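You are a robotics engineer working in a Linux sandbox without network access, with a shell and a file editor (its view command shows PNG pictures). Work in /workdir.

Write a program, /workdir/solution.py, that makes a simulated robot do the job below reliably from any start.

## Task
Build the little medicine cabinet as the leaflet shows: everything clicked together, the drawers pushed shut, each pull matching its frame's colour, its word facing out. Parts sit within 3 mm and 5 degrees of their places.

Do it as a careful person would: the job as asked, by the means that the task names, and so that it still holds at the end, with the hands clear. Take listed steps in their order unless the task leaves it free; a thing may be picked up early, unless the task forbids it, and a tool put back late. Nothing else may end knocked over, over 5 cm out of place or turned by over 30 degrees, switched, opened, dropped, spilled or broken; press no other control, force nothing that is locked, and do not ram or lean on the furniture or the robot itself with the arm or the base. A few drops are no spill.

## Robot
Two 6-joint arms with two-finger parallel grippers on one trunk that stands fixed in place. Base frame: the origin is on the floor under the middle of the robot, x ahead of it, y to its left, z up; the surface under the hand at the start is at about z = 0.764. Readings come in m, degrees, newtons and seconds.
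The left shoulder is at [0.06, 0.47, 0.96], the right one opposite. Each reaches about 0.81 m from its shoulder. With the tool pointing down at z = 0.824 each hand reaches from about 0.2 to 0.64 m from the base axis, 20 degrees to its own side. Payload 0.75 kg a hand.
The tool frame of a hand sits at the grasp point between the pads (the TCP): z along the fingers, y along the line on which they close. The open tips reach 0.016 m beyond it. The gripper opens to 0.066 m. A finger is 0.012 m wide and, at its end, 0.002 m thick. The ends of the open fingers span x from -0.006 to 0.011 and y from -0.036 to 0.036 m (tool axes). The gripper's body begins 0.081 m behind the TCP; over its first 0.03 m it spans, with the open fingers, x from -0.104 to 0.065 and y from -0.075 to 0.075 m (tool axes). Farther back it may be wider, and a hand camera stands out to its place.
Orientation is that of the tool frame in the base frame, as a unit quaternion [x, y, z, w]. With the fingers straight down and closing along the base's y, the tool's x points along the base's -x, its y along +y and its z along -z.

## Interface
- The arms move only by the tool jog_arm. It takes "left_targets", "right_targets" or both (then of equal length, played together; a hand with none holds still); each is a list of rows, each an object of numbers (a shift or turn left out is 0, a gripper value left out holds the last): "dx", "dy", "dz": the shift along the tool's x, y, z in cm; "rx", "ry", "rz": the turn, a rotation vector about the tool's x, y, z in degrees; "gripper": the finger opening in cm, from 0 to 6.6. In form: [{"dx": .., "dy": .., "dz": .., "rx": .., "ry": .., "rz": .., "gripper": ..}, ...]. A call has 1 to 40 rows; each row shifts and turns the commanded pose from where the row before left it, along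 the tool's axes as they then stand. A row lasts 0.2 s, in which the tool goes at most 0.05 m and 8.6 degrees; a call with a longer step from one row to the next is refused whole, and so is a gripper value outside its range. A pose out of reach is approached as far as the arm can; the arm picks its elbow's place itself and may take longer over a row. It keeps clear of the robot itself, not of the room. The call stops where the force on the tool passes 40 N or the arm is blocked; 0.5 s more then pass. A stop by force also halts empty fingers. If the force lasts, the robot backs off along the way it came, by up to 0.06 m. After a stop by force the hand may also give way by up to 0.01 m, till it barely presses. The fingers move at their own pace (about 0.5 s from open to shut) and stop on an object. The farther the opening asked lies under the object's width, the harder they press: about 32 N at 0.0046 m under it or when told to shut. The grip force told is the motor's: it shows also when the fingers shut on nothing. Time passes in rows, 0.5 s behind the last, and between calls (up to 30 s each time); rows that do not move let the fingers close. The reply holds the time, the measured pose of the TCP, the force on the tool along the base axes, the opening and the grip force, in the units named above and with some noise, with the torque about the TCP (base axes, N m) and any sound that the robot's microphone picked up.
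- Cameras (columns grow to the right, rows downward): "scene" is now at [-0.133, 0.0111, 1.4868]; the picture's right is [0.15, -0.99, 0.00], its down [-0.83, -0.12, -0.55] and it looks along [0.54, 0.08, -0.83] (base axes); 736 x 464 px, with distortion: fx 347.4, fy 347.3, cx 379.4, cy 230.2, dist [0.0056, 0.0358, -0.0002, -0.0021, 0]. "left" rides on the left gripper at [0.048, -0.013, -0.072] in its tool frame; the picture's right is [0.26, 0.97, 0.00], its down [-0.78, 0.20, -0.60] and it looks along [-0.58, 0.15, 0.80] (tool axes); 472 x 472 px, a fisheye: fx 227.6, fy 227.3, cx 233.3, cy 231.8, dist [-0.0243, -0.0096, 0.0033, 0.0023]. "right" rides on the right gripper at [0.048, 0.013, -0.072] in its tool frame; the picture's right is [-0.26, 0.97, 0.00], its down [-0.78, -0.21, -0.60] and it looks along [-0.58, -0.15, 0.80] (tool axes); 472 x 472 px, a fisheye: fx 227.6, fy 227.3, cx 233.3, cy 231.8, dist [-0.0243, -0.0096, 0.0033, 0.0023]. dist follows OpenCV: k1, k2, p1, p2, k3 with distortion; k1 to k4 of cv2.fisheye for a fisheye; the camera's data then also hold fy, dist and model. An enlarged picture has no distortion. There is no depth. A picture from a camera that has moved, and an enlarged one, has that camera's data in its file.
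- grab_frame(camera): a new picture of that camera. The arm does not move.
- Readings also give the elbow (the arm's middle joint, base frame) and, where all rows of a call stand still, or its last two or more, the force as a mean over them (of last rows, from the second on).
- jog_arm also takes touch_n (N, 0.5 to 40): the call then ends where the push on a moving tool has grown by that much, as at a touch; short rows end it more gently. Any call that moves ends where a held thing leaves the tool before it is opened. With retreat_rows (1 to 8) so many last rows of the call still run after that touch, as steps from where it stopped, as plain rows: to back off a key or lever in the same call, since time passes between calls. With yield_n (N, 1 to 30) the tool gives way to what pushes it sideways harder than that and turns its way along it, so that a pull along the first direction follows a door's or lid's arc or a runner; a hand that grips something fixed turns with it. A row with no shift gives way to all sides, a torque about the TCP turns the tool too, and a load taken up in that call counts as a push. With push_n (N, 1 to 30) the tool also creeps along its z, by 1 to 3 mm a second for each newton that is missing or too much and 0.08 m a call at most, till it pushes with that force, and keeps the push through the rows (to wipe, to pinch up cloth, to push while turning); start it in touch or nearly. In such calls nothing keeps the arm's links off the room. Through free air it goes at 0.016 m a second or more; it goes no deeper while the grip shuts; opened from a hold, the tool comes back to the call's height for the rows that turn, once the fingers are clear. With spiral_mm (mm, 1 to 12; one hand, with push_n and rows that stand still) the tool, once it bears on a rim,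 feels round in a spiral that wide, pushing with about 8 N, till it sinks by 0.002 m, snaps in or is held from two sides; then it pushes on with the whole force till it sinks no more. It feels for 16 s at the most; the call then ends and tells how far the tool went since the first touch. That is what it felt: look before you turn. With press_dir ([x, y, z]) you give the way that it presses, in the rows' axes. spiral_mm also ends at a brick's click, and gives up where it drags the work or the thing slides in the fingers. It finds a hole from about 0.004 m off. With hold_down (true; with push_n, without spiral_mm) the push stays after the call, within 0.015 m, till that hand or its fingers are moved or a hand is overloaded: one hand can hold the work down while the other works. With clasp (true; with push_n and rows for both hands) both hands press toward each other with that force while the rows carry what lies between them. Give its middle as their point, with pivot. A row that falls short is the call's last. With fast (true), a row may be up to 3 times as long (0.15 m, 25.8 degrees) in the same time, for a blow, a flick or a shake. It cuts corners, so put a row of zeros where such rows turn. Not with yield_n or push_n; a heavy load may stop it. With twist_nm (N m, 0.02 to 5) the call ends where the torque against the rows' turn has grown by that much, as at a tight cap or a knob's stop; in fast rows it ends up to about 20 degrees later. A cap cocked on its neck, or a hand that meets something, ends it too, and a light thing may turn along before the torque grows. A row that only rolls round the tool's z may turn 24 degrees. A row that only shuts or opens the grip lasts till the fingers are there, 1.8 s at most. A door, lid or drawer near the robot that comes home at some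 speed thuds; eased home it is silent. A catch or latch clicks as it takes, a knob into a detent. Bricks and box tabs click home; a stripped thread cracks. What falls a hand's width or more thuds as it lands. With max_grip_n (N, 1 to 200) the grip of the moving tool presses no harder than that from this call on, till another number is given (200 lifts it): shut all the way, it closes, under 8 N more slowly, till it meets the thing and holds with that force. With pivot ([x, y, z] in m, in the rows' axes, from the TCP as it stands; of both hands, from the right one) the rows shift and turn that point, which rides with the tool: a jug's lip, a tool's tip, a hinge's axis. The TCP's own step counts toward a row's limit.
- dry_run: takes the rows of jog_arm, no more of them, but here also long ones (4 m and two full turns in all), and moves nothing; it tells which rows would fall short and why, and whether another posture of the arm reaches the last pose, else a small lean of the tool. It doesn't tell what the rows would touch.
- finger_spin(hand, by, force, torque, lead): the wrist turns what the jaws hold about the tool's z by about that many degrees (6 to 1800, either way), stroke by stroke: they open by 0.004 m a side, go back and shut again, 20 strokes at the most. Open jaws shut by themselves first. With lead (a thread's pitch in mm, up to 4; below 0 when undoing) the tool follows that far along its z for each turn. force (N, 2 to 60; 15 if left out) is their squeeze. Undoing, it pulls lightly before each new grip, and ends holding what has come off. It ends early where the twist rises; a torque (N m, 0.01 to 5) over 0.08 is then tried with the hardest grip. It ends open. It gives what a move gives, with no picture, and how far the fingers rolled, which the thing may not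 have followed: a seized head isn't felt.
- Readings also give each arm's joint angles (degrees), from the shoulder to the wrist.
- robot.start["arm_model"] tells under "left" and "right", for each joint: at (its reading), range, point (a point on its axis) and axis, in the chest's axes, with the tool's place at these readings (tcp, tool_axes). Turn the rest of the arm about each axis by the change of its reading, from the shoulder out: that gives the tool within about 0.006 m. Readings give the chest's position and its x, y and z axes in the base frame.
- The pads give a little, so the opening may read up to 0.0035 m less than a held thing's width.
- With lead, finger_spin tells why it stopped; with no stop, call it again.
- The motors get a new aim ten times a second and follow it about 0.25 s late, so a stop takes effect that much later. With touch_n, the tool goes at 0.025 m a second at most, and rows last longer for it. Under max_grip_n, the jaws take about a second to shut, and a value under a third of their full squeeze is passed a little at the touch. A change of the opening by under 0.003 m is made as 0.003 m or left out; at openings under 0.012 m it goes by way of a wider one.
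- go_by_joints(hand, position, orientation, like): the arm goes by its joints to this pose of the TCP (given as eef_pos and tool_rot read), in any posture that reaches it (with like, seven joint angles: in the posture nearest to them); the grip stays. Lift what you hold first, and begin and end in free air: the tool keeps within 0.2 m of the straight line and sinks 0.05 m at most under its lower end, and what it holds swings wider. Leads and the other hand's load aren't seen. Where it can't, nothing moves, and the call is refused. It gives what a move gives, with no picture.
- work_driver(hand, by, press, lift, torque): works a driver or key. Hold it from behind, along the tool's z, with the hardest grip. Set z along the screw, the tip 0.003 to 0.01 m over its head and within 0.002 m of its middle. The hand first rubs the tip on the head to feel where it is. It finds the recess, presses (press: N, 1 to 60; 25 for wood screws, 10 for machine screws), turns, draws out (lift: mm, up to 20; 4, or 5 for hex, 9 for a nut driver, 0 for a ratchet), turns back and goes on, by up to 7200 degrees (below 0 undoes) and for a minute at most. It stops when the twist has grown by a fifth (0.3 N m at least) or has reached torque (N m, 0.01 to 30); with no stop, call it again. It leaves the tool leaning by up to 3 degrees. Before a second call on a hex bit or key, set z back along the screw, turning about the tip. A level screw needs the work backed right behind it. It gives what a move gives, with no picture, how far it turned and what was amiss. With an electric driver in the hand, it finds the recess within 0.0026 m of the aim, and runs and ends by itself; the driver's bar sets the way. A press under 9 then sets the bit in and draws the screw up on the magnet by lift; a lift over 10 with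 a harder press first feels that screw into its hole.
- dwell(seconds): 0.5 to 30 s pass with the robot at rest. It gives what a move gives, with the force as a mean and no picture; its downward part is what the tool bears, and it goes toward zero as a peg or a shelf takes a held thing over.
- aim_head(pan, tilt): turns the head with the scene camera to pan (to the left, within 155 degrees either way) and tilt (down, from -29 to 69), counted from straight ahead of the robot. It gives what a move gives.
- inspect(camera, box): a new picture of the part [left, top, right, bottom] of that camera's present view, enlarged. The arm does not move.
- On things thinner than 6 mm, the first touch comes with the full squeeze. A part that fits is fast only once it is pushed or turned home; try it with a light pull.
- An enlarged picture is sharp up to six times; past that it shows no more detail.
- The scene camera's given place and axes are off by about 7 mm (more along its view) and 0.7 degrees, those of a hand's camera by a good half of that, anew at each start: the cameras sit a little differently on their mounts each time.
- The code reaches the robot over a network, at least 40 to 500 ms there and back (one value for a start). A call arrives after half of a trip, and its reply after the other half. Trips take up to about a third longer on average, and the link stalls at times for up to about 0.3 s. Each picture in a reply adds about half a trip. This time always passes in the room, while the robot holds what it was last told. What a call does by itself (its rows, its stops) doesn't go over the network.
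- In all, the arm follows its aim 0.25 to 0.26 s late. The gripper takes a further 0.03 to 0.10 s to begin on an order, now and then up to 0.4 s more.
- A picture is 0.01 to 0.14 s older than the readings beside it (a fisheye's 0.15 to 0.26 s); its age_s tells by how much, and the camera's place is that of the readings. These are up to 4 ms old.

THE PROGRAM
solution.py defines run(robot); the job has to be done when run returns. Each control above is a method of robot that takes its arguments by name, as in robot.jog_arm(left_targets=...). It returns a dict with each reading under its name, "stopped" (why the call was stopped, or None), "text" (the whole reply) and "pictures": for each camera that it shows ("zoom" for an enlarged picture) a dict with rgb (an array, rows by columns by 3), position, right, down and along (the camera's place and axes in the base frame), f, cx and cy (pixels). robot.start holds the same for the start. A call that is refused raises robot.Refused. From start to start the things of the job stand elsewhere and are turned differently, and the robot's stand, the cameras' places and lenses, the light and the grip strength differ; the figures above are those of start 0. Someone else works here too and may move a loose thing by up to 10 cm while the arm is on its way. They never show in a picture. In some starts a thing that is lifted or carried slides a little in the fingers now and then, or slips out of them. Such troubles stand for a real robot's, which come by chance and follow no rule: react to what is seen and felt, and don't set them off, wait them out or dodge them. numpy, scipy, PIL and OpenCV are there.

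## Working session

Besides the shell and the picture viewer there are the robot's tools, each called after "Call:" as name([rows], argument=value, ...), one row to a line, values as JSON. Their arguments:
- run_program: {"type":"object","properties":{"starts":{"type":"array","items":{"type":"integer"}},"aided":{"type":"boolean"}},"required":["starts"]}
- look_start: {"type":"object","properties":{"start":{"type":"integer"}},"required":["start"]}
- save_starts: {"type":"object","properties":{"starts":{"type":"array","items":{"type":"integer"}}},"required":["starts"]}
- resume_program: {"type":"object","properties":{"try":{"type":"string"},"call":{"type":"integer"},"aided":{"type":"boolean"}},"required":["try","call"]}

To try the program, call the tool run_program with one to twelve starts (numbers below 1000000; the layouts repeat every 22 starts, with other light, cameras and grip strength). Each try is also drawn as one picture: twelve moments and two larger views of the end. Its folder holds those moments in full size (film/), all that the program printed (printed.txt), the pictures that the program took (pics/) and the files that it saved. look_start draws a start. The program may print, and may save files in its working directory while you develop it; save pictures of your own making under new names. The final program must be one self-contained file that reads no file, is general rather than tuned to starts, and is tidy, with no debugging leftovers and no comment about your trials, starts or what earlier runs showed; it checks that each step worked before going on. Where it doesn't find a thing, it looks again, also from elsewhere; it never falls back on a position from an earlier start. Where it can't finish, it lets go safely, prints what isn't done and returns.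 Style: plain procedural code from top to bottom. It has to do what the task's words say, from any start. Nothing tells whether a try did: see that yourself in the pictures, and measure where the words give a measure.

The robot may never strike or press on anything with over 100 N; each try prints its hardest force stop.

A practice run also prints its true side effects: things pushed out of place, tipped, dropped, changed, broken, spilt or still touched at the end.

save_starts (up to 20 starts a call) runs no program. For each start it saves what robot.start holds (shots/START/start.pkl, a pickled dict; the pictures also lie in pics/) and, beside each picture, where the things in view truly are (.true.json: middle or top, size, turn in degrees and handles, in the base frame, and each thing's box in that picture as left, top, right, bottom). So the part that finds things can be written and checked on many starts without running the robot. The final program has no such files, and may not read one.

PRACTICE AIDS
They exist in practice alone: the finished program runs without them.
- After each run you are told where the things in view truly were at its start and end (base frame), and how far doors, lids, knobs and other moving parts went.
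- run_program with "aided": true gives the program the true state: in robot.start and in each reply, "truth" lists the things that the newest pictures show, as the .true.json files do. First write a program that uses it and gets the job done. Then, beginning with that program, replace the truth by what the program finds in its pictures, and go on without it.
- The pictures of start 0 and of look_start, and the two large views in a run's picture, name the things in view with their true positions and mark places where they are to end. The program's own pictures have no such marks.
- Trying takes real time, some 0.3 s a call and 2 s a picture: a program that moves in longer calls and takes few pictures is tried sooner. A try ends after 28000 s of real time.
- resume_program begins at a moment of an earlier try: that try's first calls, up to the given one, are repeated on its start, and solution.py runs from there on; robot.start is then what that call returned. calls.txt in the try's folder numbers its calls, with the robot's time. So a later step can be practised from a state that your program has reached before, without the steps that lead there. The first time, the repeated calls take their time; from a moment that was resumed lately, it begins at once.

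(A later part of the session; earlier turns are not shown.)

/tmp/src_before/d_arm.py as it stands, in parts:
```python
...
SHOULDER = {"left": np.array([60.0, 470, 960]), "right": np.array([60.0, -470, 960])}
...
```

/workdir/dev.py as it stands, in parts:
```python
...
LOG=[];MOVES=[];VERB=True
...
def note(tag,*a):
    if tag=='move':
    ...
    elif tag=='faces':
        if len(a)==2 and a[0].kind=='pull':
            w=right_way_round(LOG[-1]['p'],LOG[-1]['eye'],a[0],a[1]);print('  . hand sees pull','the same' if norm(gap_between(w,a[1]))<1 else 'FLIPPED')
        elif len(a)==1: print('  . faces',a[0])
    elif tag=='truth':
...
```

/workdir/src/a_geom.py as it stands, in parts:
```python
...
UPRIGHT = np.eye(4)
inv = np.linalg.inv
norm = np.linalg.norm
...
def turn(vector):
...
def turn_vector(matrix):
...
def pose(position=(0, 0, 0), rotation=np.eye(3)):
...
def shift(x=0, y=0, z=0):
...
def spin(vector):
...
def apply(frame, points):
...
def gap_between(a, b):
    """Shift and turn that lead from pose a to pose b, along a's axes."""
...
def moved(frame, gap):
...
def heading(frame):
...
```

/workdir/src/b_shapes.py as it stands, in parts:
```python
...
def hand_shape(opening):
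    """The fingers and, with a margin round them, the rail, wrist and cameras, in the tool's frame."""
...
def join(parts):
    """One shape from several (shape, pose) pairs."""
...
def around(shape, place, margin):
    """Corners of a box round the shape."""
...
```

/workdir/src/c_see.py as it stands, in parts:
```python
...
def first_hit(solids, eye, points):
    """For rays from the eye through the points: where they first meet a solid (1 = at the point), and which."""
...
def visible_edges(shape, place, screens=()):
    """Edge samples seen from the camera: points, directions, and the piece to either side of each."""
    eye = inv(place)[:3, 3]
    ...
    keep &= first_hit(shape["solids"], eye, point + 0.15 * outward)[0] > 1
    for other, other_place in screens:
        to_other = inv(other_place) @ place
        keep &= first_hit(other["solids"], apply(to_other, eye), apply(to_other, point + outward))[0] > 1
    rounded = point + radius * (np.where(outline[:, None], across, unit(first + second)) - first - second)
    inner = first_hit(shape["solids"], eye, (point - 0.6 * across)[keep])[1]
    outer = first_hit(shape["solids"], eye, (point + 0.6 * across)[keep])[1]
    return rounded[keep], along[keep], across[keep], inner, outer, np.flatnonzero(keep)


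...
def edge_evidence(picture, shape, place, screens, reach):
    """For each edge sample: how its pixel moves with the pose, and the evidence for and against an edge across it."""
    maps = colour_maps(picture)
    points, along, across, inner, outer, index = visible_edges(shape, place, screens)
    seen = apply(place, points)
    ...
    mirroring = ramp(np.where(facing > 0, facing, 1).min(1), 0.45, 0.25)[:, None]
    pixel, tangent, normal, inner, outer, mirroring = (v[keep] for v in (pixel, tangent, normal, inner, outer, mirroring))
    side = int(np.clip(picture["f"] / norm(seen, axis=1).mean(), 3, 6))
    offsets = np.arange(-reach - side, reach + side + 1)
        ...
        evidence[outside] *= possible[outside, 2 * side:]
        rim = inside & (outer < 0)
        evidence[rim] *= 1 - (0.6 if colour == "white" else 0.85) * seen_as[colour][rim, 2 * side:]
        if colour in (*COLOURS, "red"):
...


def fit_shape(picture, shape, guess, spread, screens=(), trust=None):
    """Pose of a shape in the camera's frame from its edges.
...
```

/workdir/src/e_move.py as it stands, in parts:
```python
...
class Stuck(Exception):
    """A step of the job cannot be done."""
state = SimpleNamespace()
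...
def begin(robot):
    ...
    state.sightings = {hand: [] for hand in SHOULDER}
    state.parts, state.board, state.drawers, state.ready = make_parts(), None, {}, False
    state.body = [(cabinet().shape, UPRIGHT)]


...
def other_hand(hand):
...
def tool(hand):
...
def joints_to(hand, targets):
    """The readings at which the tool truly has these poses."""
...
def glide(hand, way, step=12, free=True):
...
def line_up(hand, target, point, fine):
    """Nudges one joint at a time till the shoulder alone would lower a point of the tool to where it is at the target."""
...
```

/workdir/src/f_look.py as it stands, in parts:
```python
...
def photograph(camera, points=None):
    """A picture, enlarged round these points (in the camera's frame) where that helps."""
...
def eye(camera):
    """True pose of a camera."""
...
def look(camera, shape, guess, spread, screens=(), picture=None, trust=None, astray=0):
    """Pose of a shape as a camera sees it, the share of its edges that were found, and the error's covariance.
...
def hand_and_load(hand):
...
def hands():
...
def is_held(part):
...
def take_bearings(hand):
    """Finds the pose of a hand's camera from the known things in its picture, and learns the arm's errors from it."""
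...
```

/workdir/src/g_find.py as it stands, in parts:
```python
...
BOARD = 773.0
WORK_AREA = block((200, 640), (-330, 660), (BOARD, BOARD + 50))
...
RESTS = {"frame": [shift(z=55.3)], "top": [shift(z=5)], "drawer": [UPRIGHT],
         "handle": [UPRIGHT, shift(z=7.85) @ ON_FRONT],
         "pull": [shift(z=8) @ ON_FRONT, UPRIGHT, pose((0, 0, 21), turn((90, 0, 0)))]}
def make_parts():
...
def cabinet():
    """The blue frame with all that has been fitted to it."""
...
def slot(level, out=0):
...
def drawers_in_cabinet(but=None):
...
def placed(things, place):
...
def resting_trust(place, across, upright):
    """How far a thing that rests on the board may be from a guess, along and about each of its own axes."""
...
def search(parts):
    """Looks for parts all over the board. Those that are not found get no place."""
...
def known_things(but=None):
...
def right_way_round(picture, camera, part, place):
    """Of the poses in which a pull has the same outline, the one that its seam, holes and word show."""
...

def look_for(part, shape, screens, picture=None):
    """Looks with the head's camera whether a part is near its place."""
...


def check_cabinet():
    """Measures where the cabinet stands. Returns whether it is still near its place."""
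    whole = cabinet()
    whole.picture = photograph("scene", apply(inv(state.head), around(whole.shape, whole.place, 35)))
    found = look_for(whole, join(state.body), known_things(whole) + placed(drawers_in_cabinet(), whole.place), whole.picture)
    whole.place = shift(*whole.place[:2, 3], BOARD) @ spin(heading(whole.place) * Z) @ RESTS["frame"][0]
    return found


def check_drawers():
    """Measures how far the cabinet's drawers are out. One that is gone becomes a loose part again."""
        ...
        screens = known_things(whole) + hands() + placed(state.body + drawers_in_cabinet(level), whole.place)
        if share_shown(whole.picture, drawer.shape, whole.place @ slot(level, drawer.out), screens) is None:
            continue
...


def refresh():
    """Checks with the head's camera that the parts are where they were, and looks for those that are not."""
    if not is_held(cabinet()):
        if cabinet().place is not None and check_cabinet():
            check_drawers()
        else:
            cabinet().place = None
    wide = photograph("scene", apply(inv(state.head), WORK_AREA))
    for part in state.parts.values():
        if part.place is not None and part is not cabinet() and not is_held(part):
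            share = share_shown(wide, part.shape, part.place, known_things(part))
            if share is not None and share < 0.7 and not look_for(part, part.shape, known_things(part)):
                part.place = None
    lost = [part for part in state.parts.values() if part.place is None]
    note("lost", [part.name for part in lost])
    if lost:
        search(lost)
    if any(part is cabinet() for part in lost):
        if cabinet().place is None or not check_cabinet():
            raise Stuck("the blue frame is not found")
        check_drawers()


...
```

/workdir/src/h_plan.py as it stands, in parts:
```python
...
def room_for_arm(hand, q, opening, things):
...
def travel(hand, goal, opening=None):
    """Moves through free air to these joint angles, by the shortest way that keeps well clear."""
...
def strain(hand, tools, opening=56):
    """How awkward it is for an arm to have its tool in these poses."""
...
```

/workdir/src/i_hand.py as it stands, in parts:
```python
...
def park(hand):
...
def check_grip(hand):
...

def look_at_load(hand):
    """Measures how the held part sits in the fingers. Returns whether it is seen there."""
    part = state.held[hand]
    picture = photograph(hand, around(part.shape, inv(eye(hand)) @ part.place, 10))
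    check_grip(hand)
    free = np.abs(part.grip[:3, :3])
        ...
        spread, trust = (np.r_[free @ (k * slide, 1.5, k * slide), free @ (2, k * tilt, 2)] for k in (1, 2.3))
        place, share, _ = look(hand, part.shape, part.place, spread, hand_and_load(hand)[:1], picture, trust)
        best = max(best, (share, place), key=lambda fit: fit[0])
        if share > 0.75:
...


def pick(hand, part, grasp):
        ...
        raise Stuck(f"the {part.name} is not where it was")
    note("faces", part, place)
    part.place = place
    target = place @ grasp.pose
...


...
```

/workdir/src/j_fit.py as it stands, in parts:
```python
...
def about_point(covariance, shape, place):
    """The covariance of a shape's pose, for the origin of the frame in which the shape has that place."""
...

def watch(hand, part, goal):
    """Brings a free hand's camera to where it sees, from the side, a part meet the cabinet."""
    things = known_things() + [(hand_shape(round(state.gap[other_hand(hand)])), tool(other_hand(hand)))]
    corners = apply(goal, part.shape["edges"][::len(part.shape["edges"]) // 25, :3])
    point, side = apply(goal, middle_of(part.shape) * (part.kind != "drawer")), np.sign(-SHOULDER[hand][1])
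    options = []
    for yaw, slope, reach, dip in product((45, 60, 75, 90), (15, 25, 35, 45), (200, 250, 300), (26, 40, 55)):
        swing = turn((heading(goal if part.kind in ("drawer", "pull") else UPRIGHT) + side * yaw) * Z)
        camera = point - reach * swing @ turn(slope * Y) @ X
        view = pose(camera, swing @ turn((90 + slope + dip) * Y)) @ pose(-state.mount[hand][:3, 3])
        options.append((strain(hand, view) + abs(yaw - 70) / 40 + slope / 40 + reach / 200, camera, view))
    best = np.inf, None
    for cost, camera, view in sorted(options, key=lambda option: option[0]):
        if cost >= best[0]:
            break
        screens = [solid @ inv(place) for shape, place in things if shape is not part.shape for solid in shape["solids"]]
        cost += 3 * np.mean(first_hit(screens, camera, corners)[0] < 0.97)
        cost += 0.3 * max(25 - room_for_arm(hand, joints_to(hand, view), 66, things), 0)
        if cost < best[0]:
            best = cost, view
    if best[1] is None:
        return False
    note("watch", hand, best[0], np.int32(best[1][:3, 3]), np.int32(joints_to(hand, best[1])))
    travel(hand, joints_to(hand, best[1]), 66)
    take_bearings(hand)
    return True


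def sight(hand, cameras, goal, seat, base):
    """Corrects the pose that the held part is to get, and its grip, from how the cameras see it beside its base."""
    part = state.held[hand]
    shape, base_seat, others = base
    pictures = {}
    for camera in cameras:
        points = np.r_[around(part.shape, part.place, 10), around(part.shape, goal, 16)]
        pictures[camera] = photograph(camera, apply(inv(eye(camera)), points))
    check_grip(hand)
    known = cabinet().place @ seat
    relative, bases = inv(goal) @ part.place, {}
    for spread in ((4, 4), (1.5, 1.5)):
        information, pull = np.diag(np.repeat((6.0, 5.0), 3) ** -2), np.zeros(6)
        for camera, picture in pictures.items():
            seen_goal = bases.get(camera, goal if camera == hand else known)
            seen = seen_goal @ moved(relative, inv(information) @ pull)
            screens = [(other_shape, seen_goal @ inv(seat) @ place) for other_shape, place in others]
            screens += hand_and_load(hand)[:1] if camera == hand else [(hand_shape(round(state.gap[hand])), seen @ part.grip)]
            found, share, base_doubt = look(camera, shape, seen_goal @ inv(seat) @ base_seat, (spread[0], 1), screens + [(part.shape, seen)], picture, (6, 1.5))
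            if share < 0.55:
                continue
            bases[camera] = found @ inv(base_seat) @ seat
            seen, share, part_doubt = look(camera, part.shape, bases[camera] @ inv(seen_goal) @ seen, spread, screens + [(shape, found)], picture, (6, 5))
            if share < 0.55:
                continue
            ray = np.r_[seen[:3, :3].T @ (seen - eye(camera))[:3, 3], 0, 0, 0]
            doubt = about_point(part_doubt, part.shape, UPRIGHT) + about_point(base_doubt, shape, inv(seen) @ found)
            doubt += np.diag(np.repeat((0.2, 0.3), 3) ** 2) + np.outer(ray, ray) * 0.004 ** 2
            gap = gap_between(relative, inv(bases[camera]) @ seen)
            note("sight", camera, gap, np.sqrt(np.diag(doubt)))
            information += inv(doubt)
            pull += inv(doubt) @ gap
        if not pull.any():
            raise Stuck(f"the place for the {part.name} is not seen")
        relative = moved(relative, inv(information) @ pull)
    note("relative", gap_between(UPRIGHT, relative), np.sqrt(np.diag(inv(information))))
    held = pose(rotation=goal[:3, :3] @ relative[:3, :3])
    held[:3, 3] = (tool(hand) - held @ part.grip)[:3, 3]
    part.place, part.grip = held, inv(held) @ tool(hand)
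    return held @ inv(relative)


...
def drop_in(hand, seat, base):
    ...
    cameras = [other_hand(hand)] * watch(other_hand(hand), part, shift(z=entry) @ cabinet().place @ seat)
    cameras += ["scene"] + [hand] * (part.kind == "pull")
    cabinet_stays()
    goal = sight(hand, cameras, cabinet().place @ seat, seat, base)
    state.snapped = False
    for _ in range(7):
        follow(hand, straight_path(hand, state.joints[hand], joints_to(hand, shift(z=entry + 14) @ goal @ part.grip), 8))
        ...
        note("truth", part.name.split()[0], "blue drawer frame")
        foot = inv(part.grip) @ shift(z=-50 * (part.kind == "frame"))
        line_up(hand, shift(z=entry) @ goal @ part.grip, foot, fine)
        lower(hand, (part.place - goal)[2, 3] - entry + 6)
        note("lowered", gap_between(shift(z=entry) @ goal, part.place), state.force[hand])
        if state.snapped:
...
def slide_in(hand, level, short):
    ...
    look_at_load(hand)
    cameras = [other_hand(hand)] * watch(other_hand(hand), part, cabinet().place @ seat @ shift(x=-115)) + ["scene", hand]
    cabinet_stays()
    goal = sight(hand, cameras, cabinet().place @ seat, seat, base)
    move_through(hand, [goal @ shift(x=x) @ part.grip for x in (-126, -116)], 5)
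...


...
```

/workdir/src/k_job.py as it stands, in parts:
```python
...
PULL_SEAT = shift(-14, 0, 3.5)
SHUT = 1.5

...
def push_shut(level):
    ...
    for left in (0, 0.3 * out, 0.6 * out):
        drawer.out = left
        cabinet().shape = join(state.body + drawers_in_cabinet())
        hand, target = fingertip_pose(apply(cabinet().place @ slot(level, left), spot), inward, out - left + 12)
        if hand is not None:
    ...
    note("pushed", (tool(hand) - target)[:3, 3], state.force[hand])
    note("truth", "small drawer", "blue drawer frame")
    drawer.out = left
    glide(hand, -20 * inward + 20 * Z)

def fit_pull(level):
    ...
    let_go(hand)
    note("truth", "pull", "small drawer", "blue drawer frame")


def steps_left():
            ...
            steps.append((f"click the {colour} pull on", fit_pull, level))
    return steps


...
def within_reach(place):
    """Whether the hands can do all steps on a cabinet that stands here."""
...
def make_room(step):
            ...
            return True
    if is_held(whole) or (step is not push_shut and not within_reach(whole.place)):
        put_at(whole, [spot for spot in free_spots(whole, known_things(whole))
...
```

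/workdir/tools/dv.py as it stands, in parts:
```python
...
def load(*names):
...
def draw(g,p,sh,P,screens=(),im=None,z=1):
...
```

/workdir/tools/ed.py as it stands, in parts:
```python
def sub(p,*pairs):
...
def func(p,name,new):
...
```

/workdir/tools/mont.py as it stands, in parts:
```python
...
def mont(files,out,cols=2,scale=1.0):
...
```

View /workdir/out/a.png

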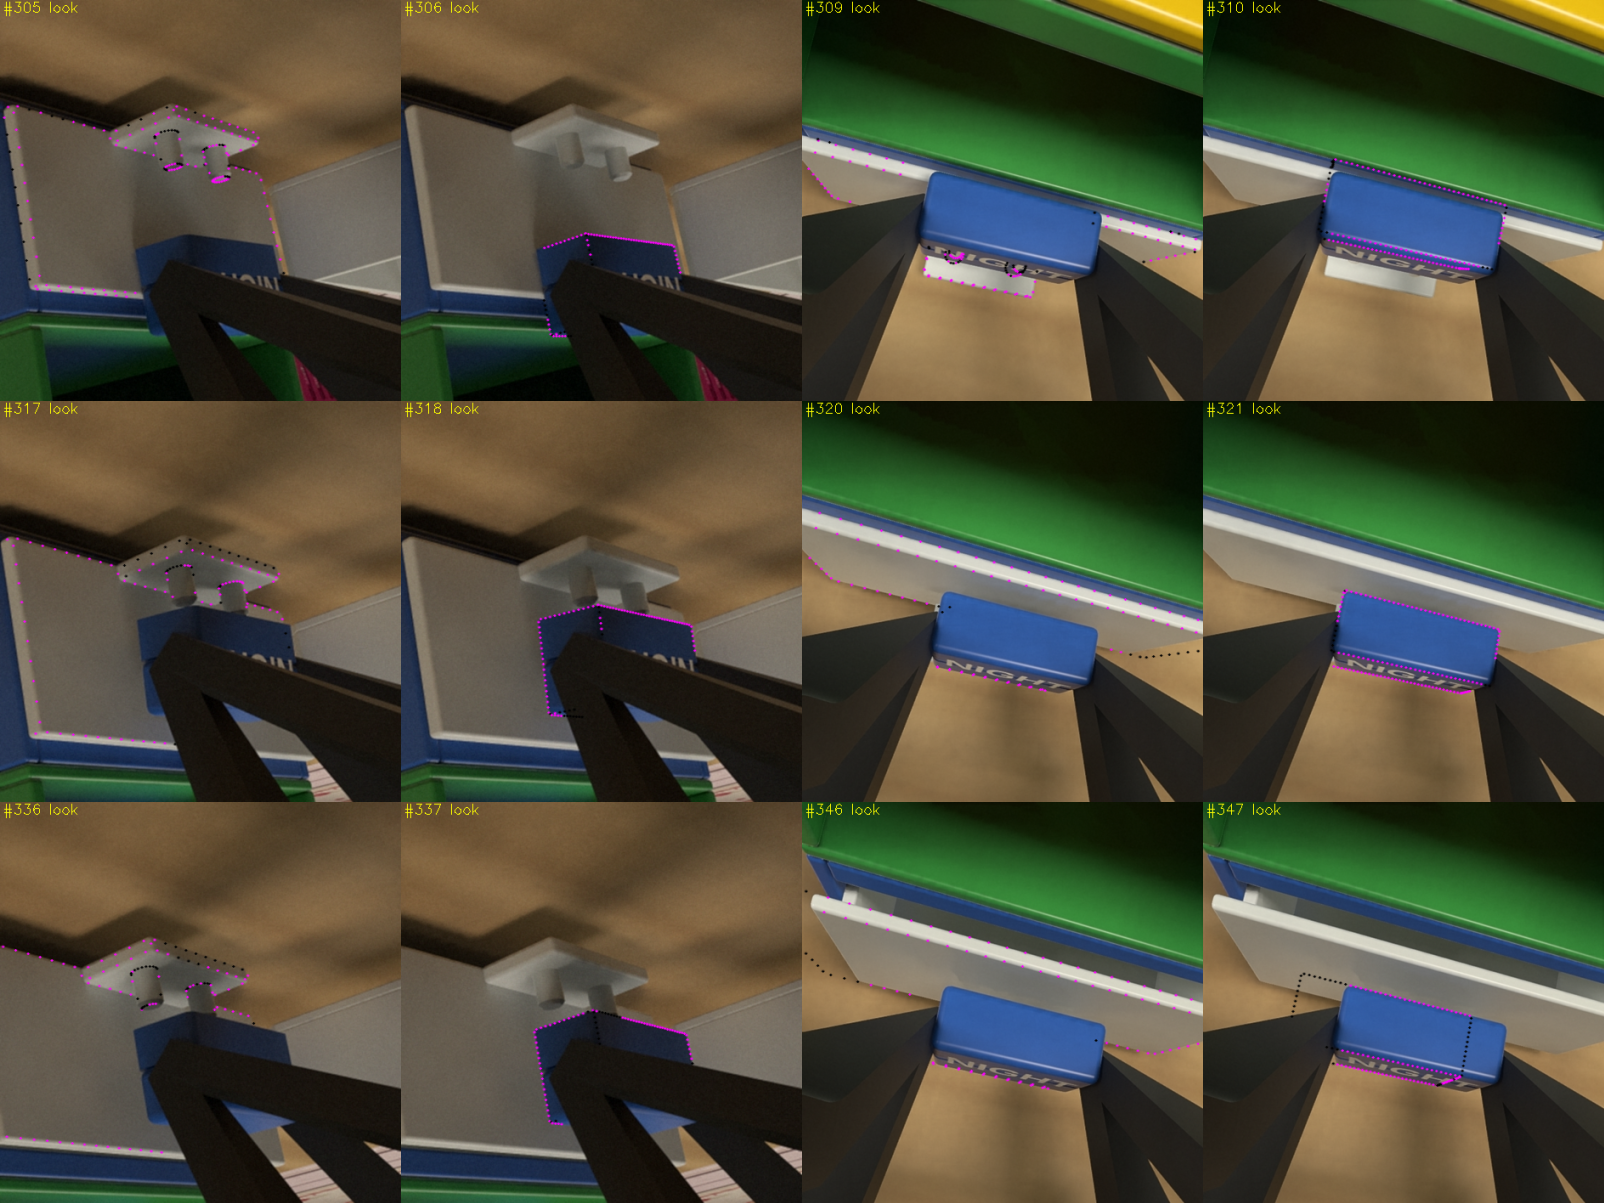

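```bash
cd /workdir && python3 - <<'E'
import sys;sys.path.insert(0,'tools')
from ed import *
sub('src/c_see.py',
'''    """Edge samples seen from the camera: points, directions, and the piece to either side of each."""''',
'''    """Edge samples seen from the camera: points, directions, the piece to either side of each, and the colour behind."""''',
'''    for other, other_place in screens:
        to_other = inv(other_place) @ place
        keep &= first_hit(other["solids"], apply(to_other, eye), apply(to_other, point + outward))[0] > 1
''','''    behind = np.full(len(point), "none", "U6")
    for other, other_place in screens:
        to_other = inv(other_place) @ place
        where, which = first_hit(other["solids"], apply(to_other, eye), apply(to_other, (point + outward)[keep]))
        behind[keep] = np.where(which < 0, behind[keep], np.array(other["colours"])[which])
        keep[keep] = where > 1
''',
'return rounded[keep], along[keep], across[keep], inner, outer, np.flatnonzero(keep)','return rounded[keep], along[keep], across[keep], inner, outer, behind[keep], np.flatnonzero(keep)',
'points, along, across, inner, outer, index = visible_edges','points, along, across, inner, outer, behind, index = visible_edges',
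'''    pixel, tangent, normal, inner, outer, mirroring = (v[keep] for v in (pixel, tangent, normal, inner, outer, mirroring))
''','''    pixel, tangent, normal, inner, outer, behind, mirroring = (
        values[keep] for values in (pixel, tangent, normal, inner, outer, behind, mirroring))
''',
'rim = inside & (outer < 0)\n','rim = inside & (outer < 0) & (behind != colour)\n')
func('src/g_find.py','check_cabinet','''
def check_cabinet():
    """Measures where the cabinet stands. Returns whether it is still near its place."""
    whole = cabinet()
    found = look_for(whole, join(state.body), known_things(whole) + placed(drawers_in_cabinet(), whole.place))
    whole.place = shift(*whole.place[:2, 3], BOARD) @ spin(heading(whole.place) * Z) @ RESTS["frame"][0]
    return found
''')
func('src/g_find.py','look_for','''
def look_for(part, shape, screens):
    """Looks with the head's camera whether a part is near its place."""
    upright = (0.7, 0.4) if part is cabinet() else (3, 3)
    spread, trust = resting_trust(part.place, (5, 4), upright), resting_trust(part.place, (20, 20), upright)
    place, share, _ = look("scene", shape, part.place, spread, screens + hands(), None, trust, astray=25)
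    if share > 0.68:
        part.place = place
    return share > 0.68
''')
func('src/g_find.py','check_drawers','''
def check_drawers(camera):
    """Measures how far the cabinet's drawers are out. Returns the levels of those that the camera shows.

    The head's camera tells only large changes. A drawer that it misses becomes a loose part again.
    """
    whole, coarse, shown = cabinet(), camera == "scene", []
    picture = photograph(camera, apply(inv(eye(camera)), around(whole.shape, whole.place, 25)))
    others = known_things(whole) + (hands() if coarse else hand_and_load(camera))
    body, share, _ = look(camera, join(state.body), whole.place, (2, 0.5) if coarse else (6, 2),
                          others + placed(drawers_in_cabinet(), whole.place), picture, (3, 1) if coarse else (15, 4))
    for level, drawer in sorted(state.drawers.items(), reverse=True) * int(share > 0.55):
        screens = others + placed(state.body + drawers_in_cabinet(level), body)
        if share_shown(camera, picture, drawer.shape, body @ slot(level, drawer.out), screens) is None:
            continue
        best = 0.55, None
        for out in (drawer.out, *range(0, 110 if coarse else 25, 12)):
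            place, share, doubt = look(camera, drawer.shape, body @ slot(level, out), (5, 1, 1, 0.5, 1, 0.5),
                                       screens, picture, (10, 1, 1, 0.5, 1, 0.5))
            if share > best[0] and (coarse or doubt[0, 0] < 0.5):
                best = share, -gap_between(body @ slot(level), place)[0]
            if share > 0.7:
                break
        note("drawer", camera, level, *best, np.sqrt(doubt[0, 0]))
        if best[1] is not None:
            shown.append(level)
            if not coarse or abs(best[1] - drawer.out) > 5:
                drawer.out = max(best[1], 0)
        elif coarse:
            state.parts[drawer.name], drawer.place = state.drawers.pop(level), None
    note("truth", "small drawer", "blue drawer frame")
    whole.shape = join(state.body + drawers_in_cabinet())
    return shown
''')
func('src/g_find.py','refresh','''
def refresh():
    """Checks with the head's camera that the parts are where they were, and looks for those that are not."""
    if not is_held(cabinet()):
        if cabinet().place is None or not check_cabinet():
            search([cabinet()])
            if cabinet().place is None or not check_cabinet():
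                raise Stuck("the blue frame is not found")
        if state.drawers:
            check_drawers("scene")
    wide = photograph("scene", apply(inv(state.head), WORK_AREA))
    for part in state.parts.values():
        if part.place is not None and part is not cabinet() and not is_held(part):
            share = share_shown("scene", wide, part.shape, part.place, known_things(part))
            if share is not None and share < 0.7 and not look_for(part, part.shape, known_things(part)):
                part.place = None
    lost = [part for part in state.parts.values() if part.place is None]
    note("lost", [part.name for part in lost])
    if lost:
        search(lost)
''')
func('src/g_find.py','share_shown','''
def share_shown(camera, picture, shape, place, screens):
    """The share of a shape's edges that a picture shows in place, or None if the shape is hidden."""
    to_camera = inv(eye(camera))
    found = edge_evidence(picture, shape, to_camera @ place, placed(screens, to_camera), 3)
    if found is None or found[2].sum() < 30:
        return None
    note("there", shape["colours"][0], (found[1].max(1) > 0.2).sum() / found[2].sum())
    return (found[1].max(1) > 0.2).sum() / found[2].sum()
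''')
func('src/j_fit.py','watch','''
def watch(hand, part, goal):
    """Brings a free hand's camera to where it sees, from the side, a part meet the cabinet. Returns whether it can."""
    things = known_things() + [(hand_shape(round(state.gap[other_hand(hand)])), tool(other_hand(hand)))]
    corners = apply(goal, part.shape["edges"][::len(part.shape["edges"]) // 25, :3])
    point, side = apply(goal, part.middle * (part.kind != "drawer")), np.sign(-SHOULDER[hand][1])
    options = []
    for yaw, slope, reach, dip in product((45, 60, 75, 90), (15, 25, 35, 45), (200, 250, 300), (26, 40, 55)):
        swing = turn((heading(goal if part.kind in ("drawer", "pull") else UPRIGHT) + side * yaw) * Z)
        camera = point - reach * swing @ turn(slope * Y) @ X
        view = pose(camera, swing @ turn((90 + slope + dip) * Y)) @ pose(-state.mount[hand][:3, 3])
        options.append((strain(hand, view) + abs(yaw - 70) / 40 + slope / 40 + reach / 200, camera, view))
    best = np.inf, None
    for cost, camera, view in sorted(options, key=lambda option: option[0]):
        if cost >= best[0]:
            break
        screens = [solid @ inv(place) for shape, place in things if shape is not part.shape for solid in shape["solids"]]
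        cost += 3 * np.mean(first_hit(screens, camera, corners)[0] < 0.97)
        cost += 0.3 * max(25 - room_for_arm(hand, joints_to(hand, view), 66, things), 0)
        if cost < best[0]:
            best = cost, view
    if best[1] is None:
        return False
    note("watch", hand, best[0], np.int32(best[1][:3, 3]), np.int32(joints_to(hand, best[1])))
    travel(hand, joints_to(hand, best[1]), 66)
    take_bearings(hand)
    return True
''')
func('src/j_fit.py','sight','''
def sight(hand, cameras, goal, seat, base):
    """Corrects the pose that the held part is to get, and its grip, from how the cameras see it beside its base.

    cameras: for each, where on the cabinet it last saw the seat.
    base: the shape that has the seat, its place on the cabinet, and the cabinet's other pieces.
    """
    part = state.held[hand]
    shape, base_seat, others = base
    points = np.r_[around(part.shape, part.place, 10), around(part.shape, goal, 20)]
    pictures = {camera: photograph(camera, None if camera == hand else apply(inv(eye(camera)), points)) for camera in cameras}
    check_grip(hand)
    if hand in cameras:
        look_at_load(hand, pictures[hand])
        cameras[hand] = inv(cabinet().place) @ goal
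    relative = inv(goal) @ part.place
    for spread in ((5, 4), (1.5, 1.5)):
        information, pull = np.diag(np.repeat((6.0, 5.0), 3) ** -2), np.zeros(6)
        for camera, picture in pictures.items():
            seen_goal = cabinet().place @ cameras[camera]
            seen = part.place if camera == hand else seen_goal @ moved(relative, inv(information) @ pull)
            screens = placed(others, seen_goal @ inv(seat))
            screens += hand_and_load(hand)[:1] if camera == hand else [(hand_shape(round(state.gap[hand])), seen @ part.grip)]
            found, share, base_doubt = look(camera, shape, seen_goal @ inv(seat) @ base_seat, (spread[0], 1),
                                            screens + [(part.shape, seen)], picture, (6, 1.5))
            if share < 0.55:
                continue
            found_goal = found @ inv(base_seat) @ seat
            cameras[camera] = inv(cabinet().place) @ found_goal
            seen, share, part_doubt = look(camera, part.shape, seen if camera == hand else found_goal @ inv(seen_goal) @ seen,
                                           (0.5, 1) if camera == hand else spread, screens + [(shape, found)], picture, (6, 5))
            if share < 0.55:
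                continue
            ray = np.r_[seen[:3, :3].T @ (seen - eye(camera))[:3, 3], 0, 0, 0]
            doubt = about_point(part_doubt, part.shape, UPRIGHT) + about_point(base_doubt, shape, inv(seen) @ found)
            doubt += np.diag(np.repeat((0.2, 0.3 + 1.2 * (camera == hand)), 3) ** 2) + np.outer(ray, ray) * 0.004 ** 2
            gap = gap_between(relative, inv(found_goal) @ seen)
            note("sight", camera, gap, np.sqrt(np.diag(doubt)))
            information += inv(doubt)
            pull += inv(doubt) @ gap
        if not pull.any():
            raise Stuck(f"the place for the {part.name} is not seen")
        relative = moved(relative, inv(information) @ pull)
    note("relative", gap_between(UPRIGHT, relative), np.sqrt(np.diag(inv(information))))
    held = pose(rotation=goal[:3, :3] @ relative[:3, :3])
    held[:3, 3] = (tool(hand) - held @ part.grip)[:3, 3]
    part.place, part.grip = held, inv(held) @ tool(hand)
    return held @ inv(relative)
''')
sub('src/j_fit.py','''    cameras += ["scene"] + [hand] * (part.kind == "pull")
''','''    cameras = dict.fromkeys(cameras + ["scene"] + [hand] * (part.kind == "pull"), seat)
''',
'''    cameras = [other_hand(hand)] * watch(other_hand(hand), part, cabinet().place @ seat @ shift(x=-115)) + ["scene", hand]
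''','''    cameras = [other_hand(hand)] * watch(other_hand(hand), part, cabinet().place @ seat @ shift(x=-115))
    cameras = dict.fromkeys(cameras + ["scene", hand], seat)
''',
'''        foot = inv(part.grip) @ shift(z=-50 * (part.kind == "frame"))
        line_up(''','''        foot = inv(part.grip) @ shift(z=-50 * (part.kind == "frame"))
        if np.abs(gap_between(goal, part.place)[[0, 1, 3, 4, 5]]).max() > 3.5:
            continue
        line_up(''','for _ in range(7):','for _ in range(8):')
sub('src/i_hand.py','def look_at_load(hand):','def look_at_load(hand, picture=None):',
'''    picture = photograph(hand, around(part.shape, inv(eye(hand)) @ part.place, 10))
''','''    picture = picture or photograph(hand, around(part.shape, inv(eye(hand)) @ part.place, 10))
''',
'''spread, hand_and_load(hand)[:1], picture, trust)
        best''','''spread, hand_and_load(hand)[:1] + known_things(part), picture, trust)
        best''')
sub('src/k_job.py','''    drawer.out = left
    glide(hand, -20 * inward + 20 * Z)
''','''    drawer.out, state.inspected = left, False
    glide(hand, -20 * inward + 20 * Z)
    check_drawers(hand)
''','''    note("truth", "small drawer", "blue drawer frame")
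''','','''    note("truth", "pull", "small drawer", "blue drawer frame")
''','''    check_drawers(hand)


def inspect_drawers(levels):
    """Looks from the side whether the drawers are shut."""
    shown = []
    for hand in ("right", "left"):
        if not set(levels) <= set(shown) and watch(hand, state.drawers[1], cabinet().place @ slot(1) @ shift(z=20)):
            shown += check_drawers(hand)
            park(hand)
    if not set(levels) <= set(shown):
        raise Stuck("the drawers' fronts are not seen")
    state.inspected = True
''','''    return steps
''','''    return steps + [("check that all drawers are shut", inspect_drawers, range(3))] * (not state.inspected)
''','SHUT = 1.5','SHUT = 1.7',
'(step is not push_shut and not within_reach(whole.place))','(step not in (push_shut, inspect_drawers) and not within_reach(whole.place))')
sub('src/e_move.py','''    state.parts, state.board, state.drawers, state.ready = make_parts(), None, {}, False
''','''    state.parts, state.board, state.drawers = make_parts(), None, {}
    state.ready = state.inspected = False
''')
sub('dev.py',"""        if len(a)==2 and a[0].kind=='pull':
            w=right_way_round(LOG[-1]['p'],LOG[-1]['eye'],a[0],a[1]);print('  . hand sees pull','the same' if norm(gap_between(w,a[1]))<1 else 'FLIPPED')
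        elif len(a)==1: print('  . faces',a[0])""","        print('  . faces',a[0])")
sub('src/i_hand.py','''    note("faces", part, place)\n''','')
E
cat > /tmp/t2.py <<'E'
import sys,time;sys.path.insert(0,'tools')
from dv import *
g=load();np.set_printoptions(precision=1,suppress=True,linewidth=170);globals().update({k:v for k,v in g.items() if not k.startswith('__')})
L=pickle.load(open('runs/028_start4/log.pkl','rb'));ims=[]
for i in(139,140):
  r=L[i];p=dict(r['p']);guess=r['place']@inv(moved(UPRIGHT,r['gap']))
  for sp in((10,8),(12,14)):
    P=guess
    for k in range(2):
        t=time.time();P,sh,C=fit_shape(p,r['shape'],P,sp,r['screens'],(25,25));W=r['eye']@P;print(i,sp,round(sh,2),W[:3,3],turn_vector(W),time.time()-t)
  ims.append(draw(g,p,r['shape'],P,r['screens']))
print([t for t in r['truth'] if 'top' in t['name'] or 'pull' in t['name']][0])
mont(ims,'out/a.png',2,0.9)
E
python3 /tmp/t2.py
```

```text
139 (10, 8) 0.7 [465.8 -81.  765.5] [-4.5  6.9 82.8] 0.30228614807128906
139 (10, 8) 0.7 [465.8 -81.  765.5] [-4.5  6.9 82.8] 0.170090913772583
139 (12, 14) 0.7 [465.7 -81.  765.5] [-4.5  6.9 82.8] 0.24169540405273438
139 (12, 14) 0.7 [465.8 -81.  765.5] [-4.5  6.9 82.8] 0.2120070457458496
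140 (10, 8) 0.91 [445.2 -77.7 789.6] [  8.5  10.1 172.5] 0.23419189453125
140 (10, 8) 0.91 [445.2 -77.7 789.7] [  8.5  10.1 172.5] 0.17597603797912598
140 (12, 14) 0.91 [445.2 -77.7 789.6] [  8.5  10.1 172.5] 0.2260301113128662
140 (12, 14) 0.91 [445.2 -77.7 789.7] [  8.5  10.1 172.5] 0.20823097229003906
{'name': 'cabinet top', 'centre': [0.454, -0.077, 0.795], 'size': [0.112, 0.116, 0.021], 'yaw': -96.0, 'tilt': 9, 'foot_top_z': [0.772, 0.817]}
```

View /workdir/out/a.png

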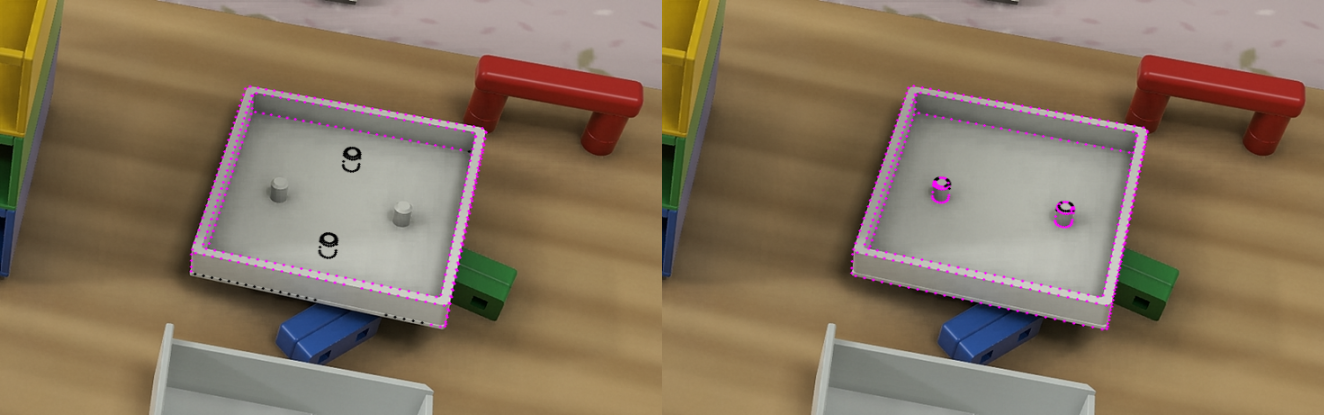

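```bash
cd /workdir && ls && wc -l src/*.py dev.py && cat mk.sh && cat dev.py && cat e9.py
```

```text
__pycache__
blob.py
dev.py
dev_old.py
e1.py
e10.py
e11.py
e12.py
e2.py
e3.py
e4.py
e5.py
e6.py
e7.py
e8.py
e9.py
mk.sh
out
pics
runs
shots
solution.py
src
src_old
start0
tools
xlib.py
   70 src/a_geom.py
  139 src/b_shapes.py
  248 src/c_see.py
   53 src/d_arm.py
  203 src/e_move.py
  109 src/f_look.py
  266 src/g_find.py
  219 src/h_plan.py
  150 src/i_hand.py
  194 src/j_fit.py
  193 src/k_job.py
   56 dev.py
 1900 total
#!/bin/bash
cd /workdir; cat $(ls src/*.py | grep -v z_) dev.py "$@" > solution.py; python3 -m py_compile solution.py

import pickle as _pk,time as _time
np.set_printoptions(precision=2,suppress=True,linewidth=170)
LOG=[];MOVES=[];VERB=True
def extra(r=None):
    r=r or state.reply
    return ' | '.join(l for l in r['text'].split('\n') if not l.startswith(('time_s','left_','right_','chest','head pan','left joints allow','right joints allow')))
def tr(name): return [t for t in state.reply.get('truth') or [] if name in t['name']]
def tpose(t):
    c=np.array(t['centre'])*1000;n=t['name'];R=turn([0,0,t['yaw']+90])
    if 'pull' in n:
        return pose(c,R)@(spin([0,-90,0]) if t['tilt']>45 else np.eye(4))@shift(0,0,-10.5)
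    off={'frame':(0,0,28 if 'blue' in n else 27.5),'top':(0,0,-5.5),'drawer':(-43.5,0,-21),'handle':(0,0,-21)}[n.split()[-1]]
    return pose(c,R)@pose(off)
class Counter:
    def __init__(s,robot,n=0): s.r=robot;s.n=n;s.start=robot.start;s.Refused=robot.Refused
    def __getattr__(s,k):
        f=getattr(s.r,k)
        def g(**a): s.n+=1;return f(**a)
        return g
SAVES={};TROUBLES=[];MAXT=4
def note(tag,*a):
    if tag=='move':
        h=a[0];r=state.reply
        MOVES.append(dict(h=h,aims=np.array(a[2]),q=state.joints[h].copy(),F=state.force[h].copy(),T=np.array(r[h+'_torque']),gap=state.gap[h],held=state.held[h] is not None,n=state.robot.n,t=r.get('time_s'),x=extra()))
        if extra().strip(): print('  ! call %d'%state.robot.n,extra()[:200])
    elif tag in('look','mount'):
        cam,p,shape,place,share,gap=a[:6]
        if VERB: print('  ~%s %s #%d %.2f'%(cam,'/'.join(sorted(set(shape['colours']))),len(LOG),share),np.round(gap,1))
        if not hasattr(note,'last') or note.last[0] is not p: note.last=(p,{k:v for k,v in p.items() if k!='maps'})
        LOG.append(dict(tag=tag,cam=cam,p=note.last[1],shape=shape,place=place,share=share,gap=gap,screens=a[6] if len(a)>6 else (),truth=state.reply.get('truth'),t=state.reply.get('time_s'),eye=eye(cam)))
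    elif tag=='save':
        print('== %s call %d t=%.0f'%(a[0],state.robot.n,float(state.reply.get('time_s') or 0)))
        d={k:v for k,v in vars(state).items() if k not in('robot','reply','lens')};d['lens']={c:{k:(v if k!='rgb' else v.shape) for k,v in p.items() if k!='maps'} for c,p in state.lens.items()}
        for p in state.parts.values(): p.picture=None
        SAVES[state.robot.n]=_pk.dumps((a[0],d))
    elif tag=='trouble':
        TROUBLES.append(str(a[0]));print('!! TROUBLE',a[0],'call',state.robot.n)
        if len(TROUBLES)>=MAXT: raise RuntimeError('troubles')
    elif tag=='faces':
        print('  . faces',a[0])
    elif tag=='truth':
        for t in state.reply.get('truth') or []:
            if any(k in t['name'] for k in a) and abs(t['centre'][1]-cabinet().place[1,3]/1000)<0.04: print('     true',t['name'],t.get('centre'),t.get('yaw'),t.get('tilt'))
    else: print('  .',tag,*[np.round(v,2) if isinstance(v,(np.ndarray,float)) else v for v in a])
def restore(robot,blob,n):
    import base64,zlib
    name,d=_pk.loads(zlib.decompress(base64.b64decode(blob)));vars(state).update(d);state.robot=Counter(robot,n);take_readings(robot.start)
    for p in state.lens.values(): p['rgb']=np.zeros(p['rgb'],np.uint8)
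def dend():
    _pk.dump(LOG,open('log.pkl','wb'));_pk.dump(MOVES,open('moves.pkl','wb'));_pk.dump(SAVES,open('saves.pkl','wb'))
def run(robot):
    import traceback,sys,io;msg='';out=sys.stdout;sys.stdout=buf=io.StringIO()
    try: main(robot)
    except Exception: msg='\n'.join(l.strip() for l in traceback.format_exc().split('\n') if l.strip().startswith('File') or not l.startswith(' ')).replace('File "solution.py", ','').replace('\n',' | ');print(msg)
    sys.stdout=out;open('log.txt','w').write(buf.getvalue());dend();print(msg[-120:] or getattr(state,'summary',''),TROUBLES)
def main(robot):
    if BLOB: restore(robot,*BLOB)
    else: begin(Counter(robot))
    do_job();state.summary='left: %s'%[s[0] for s in steps_left()]
```

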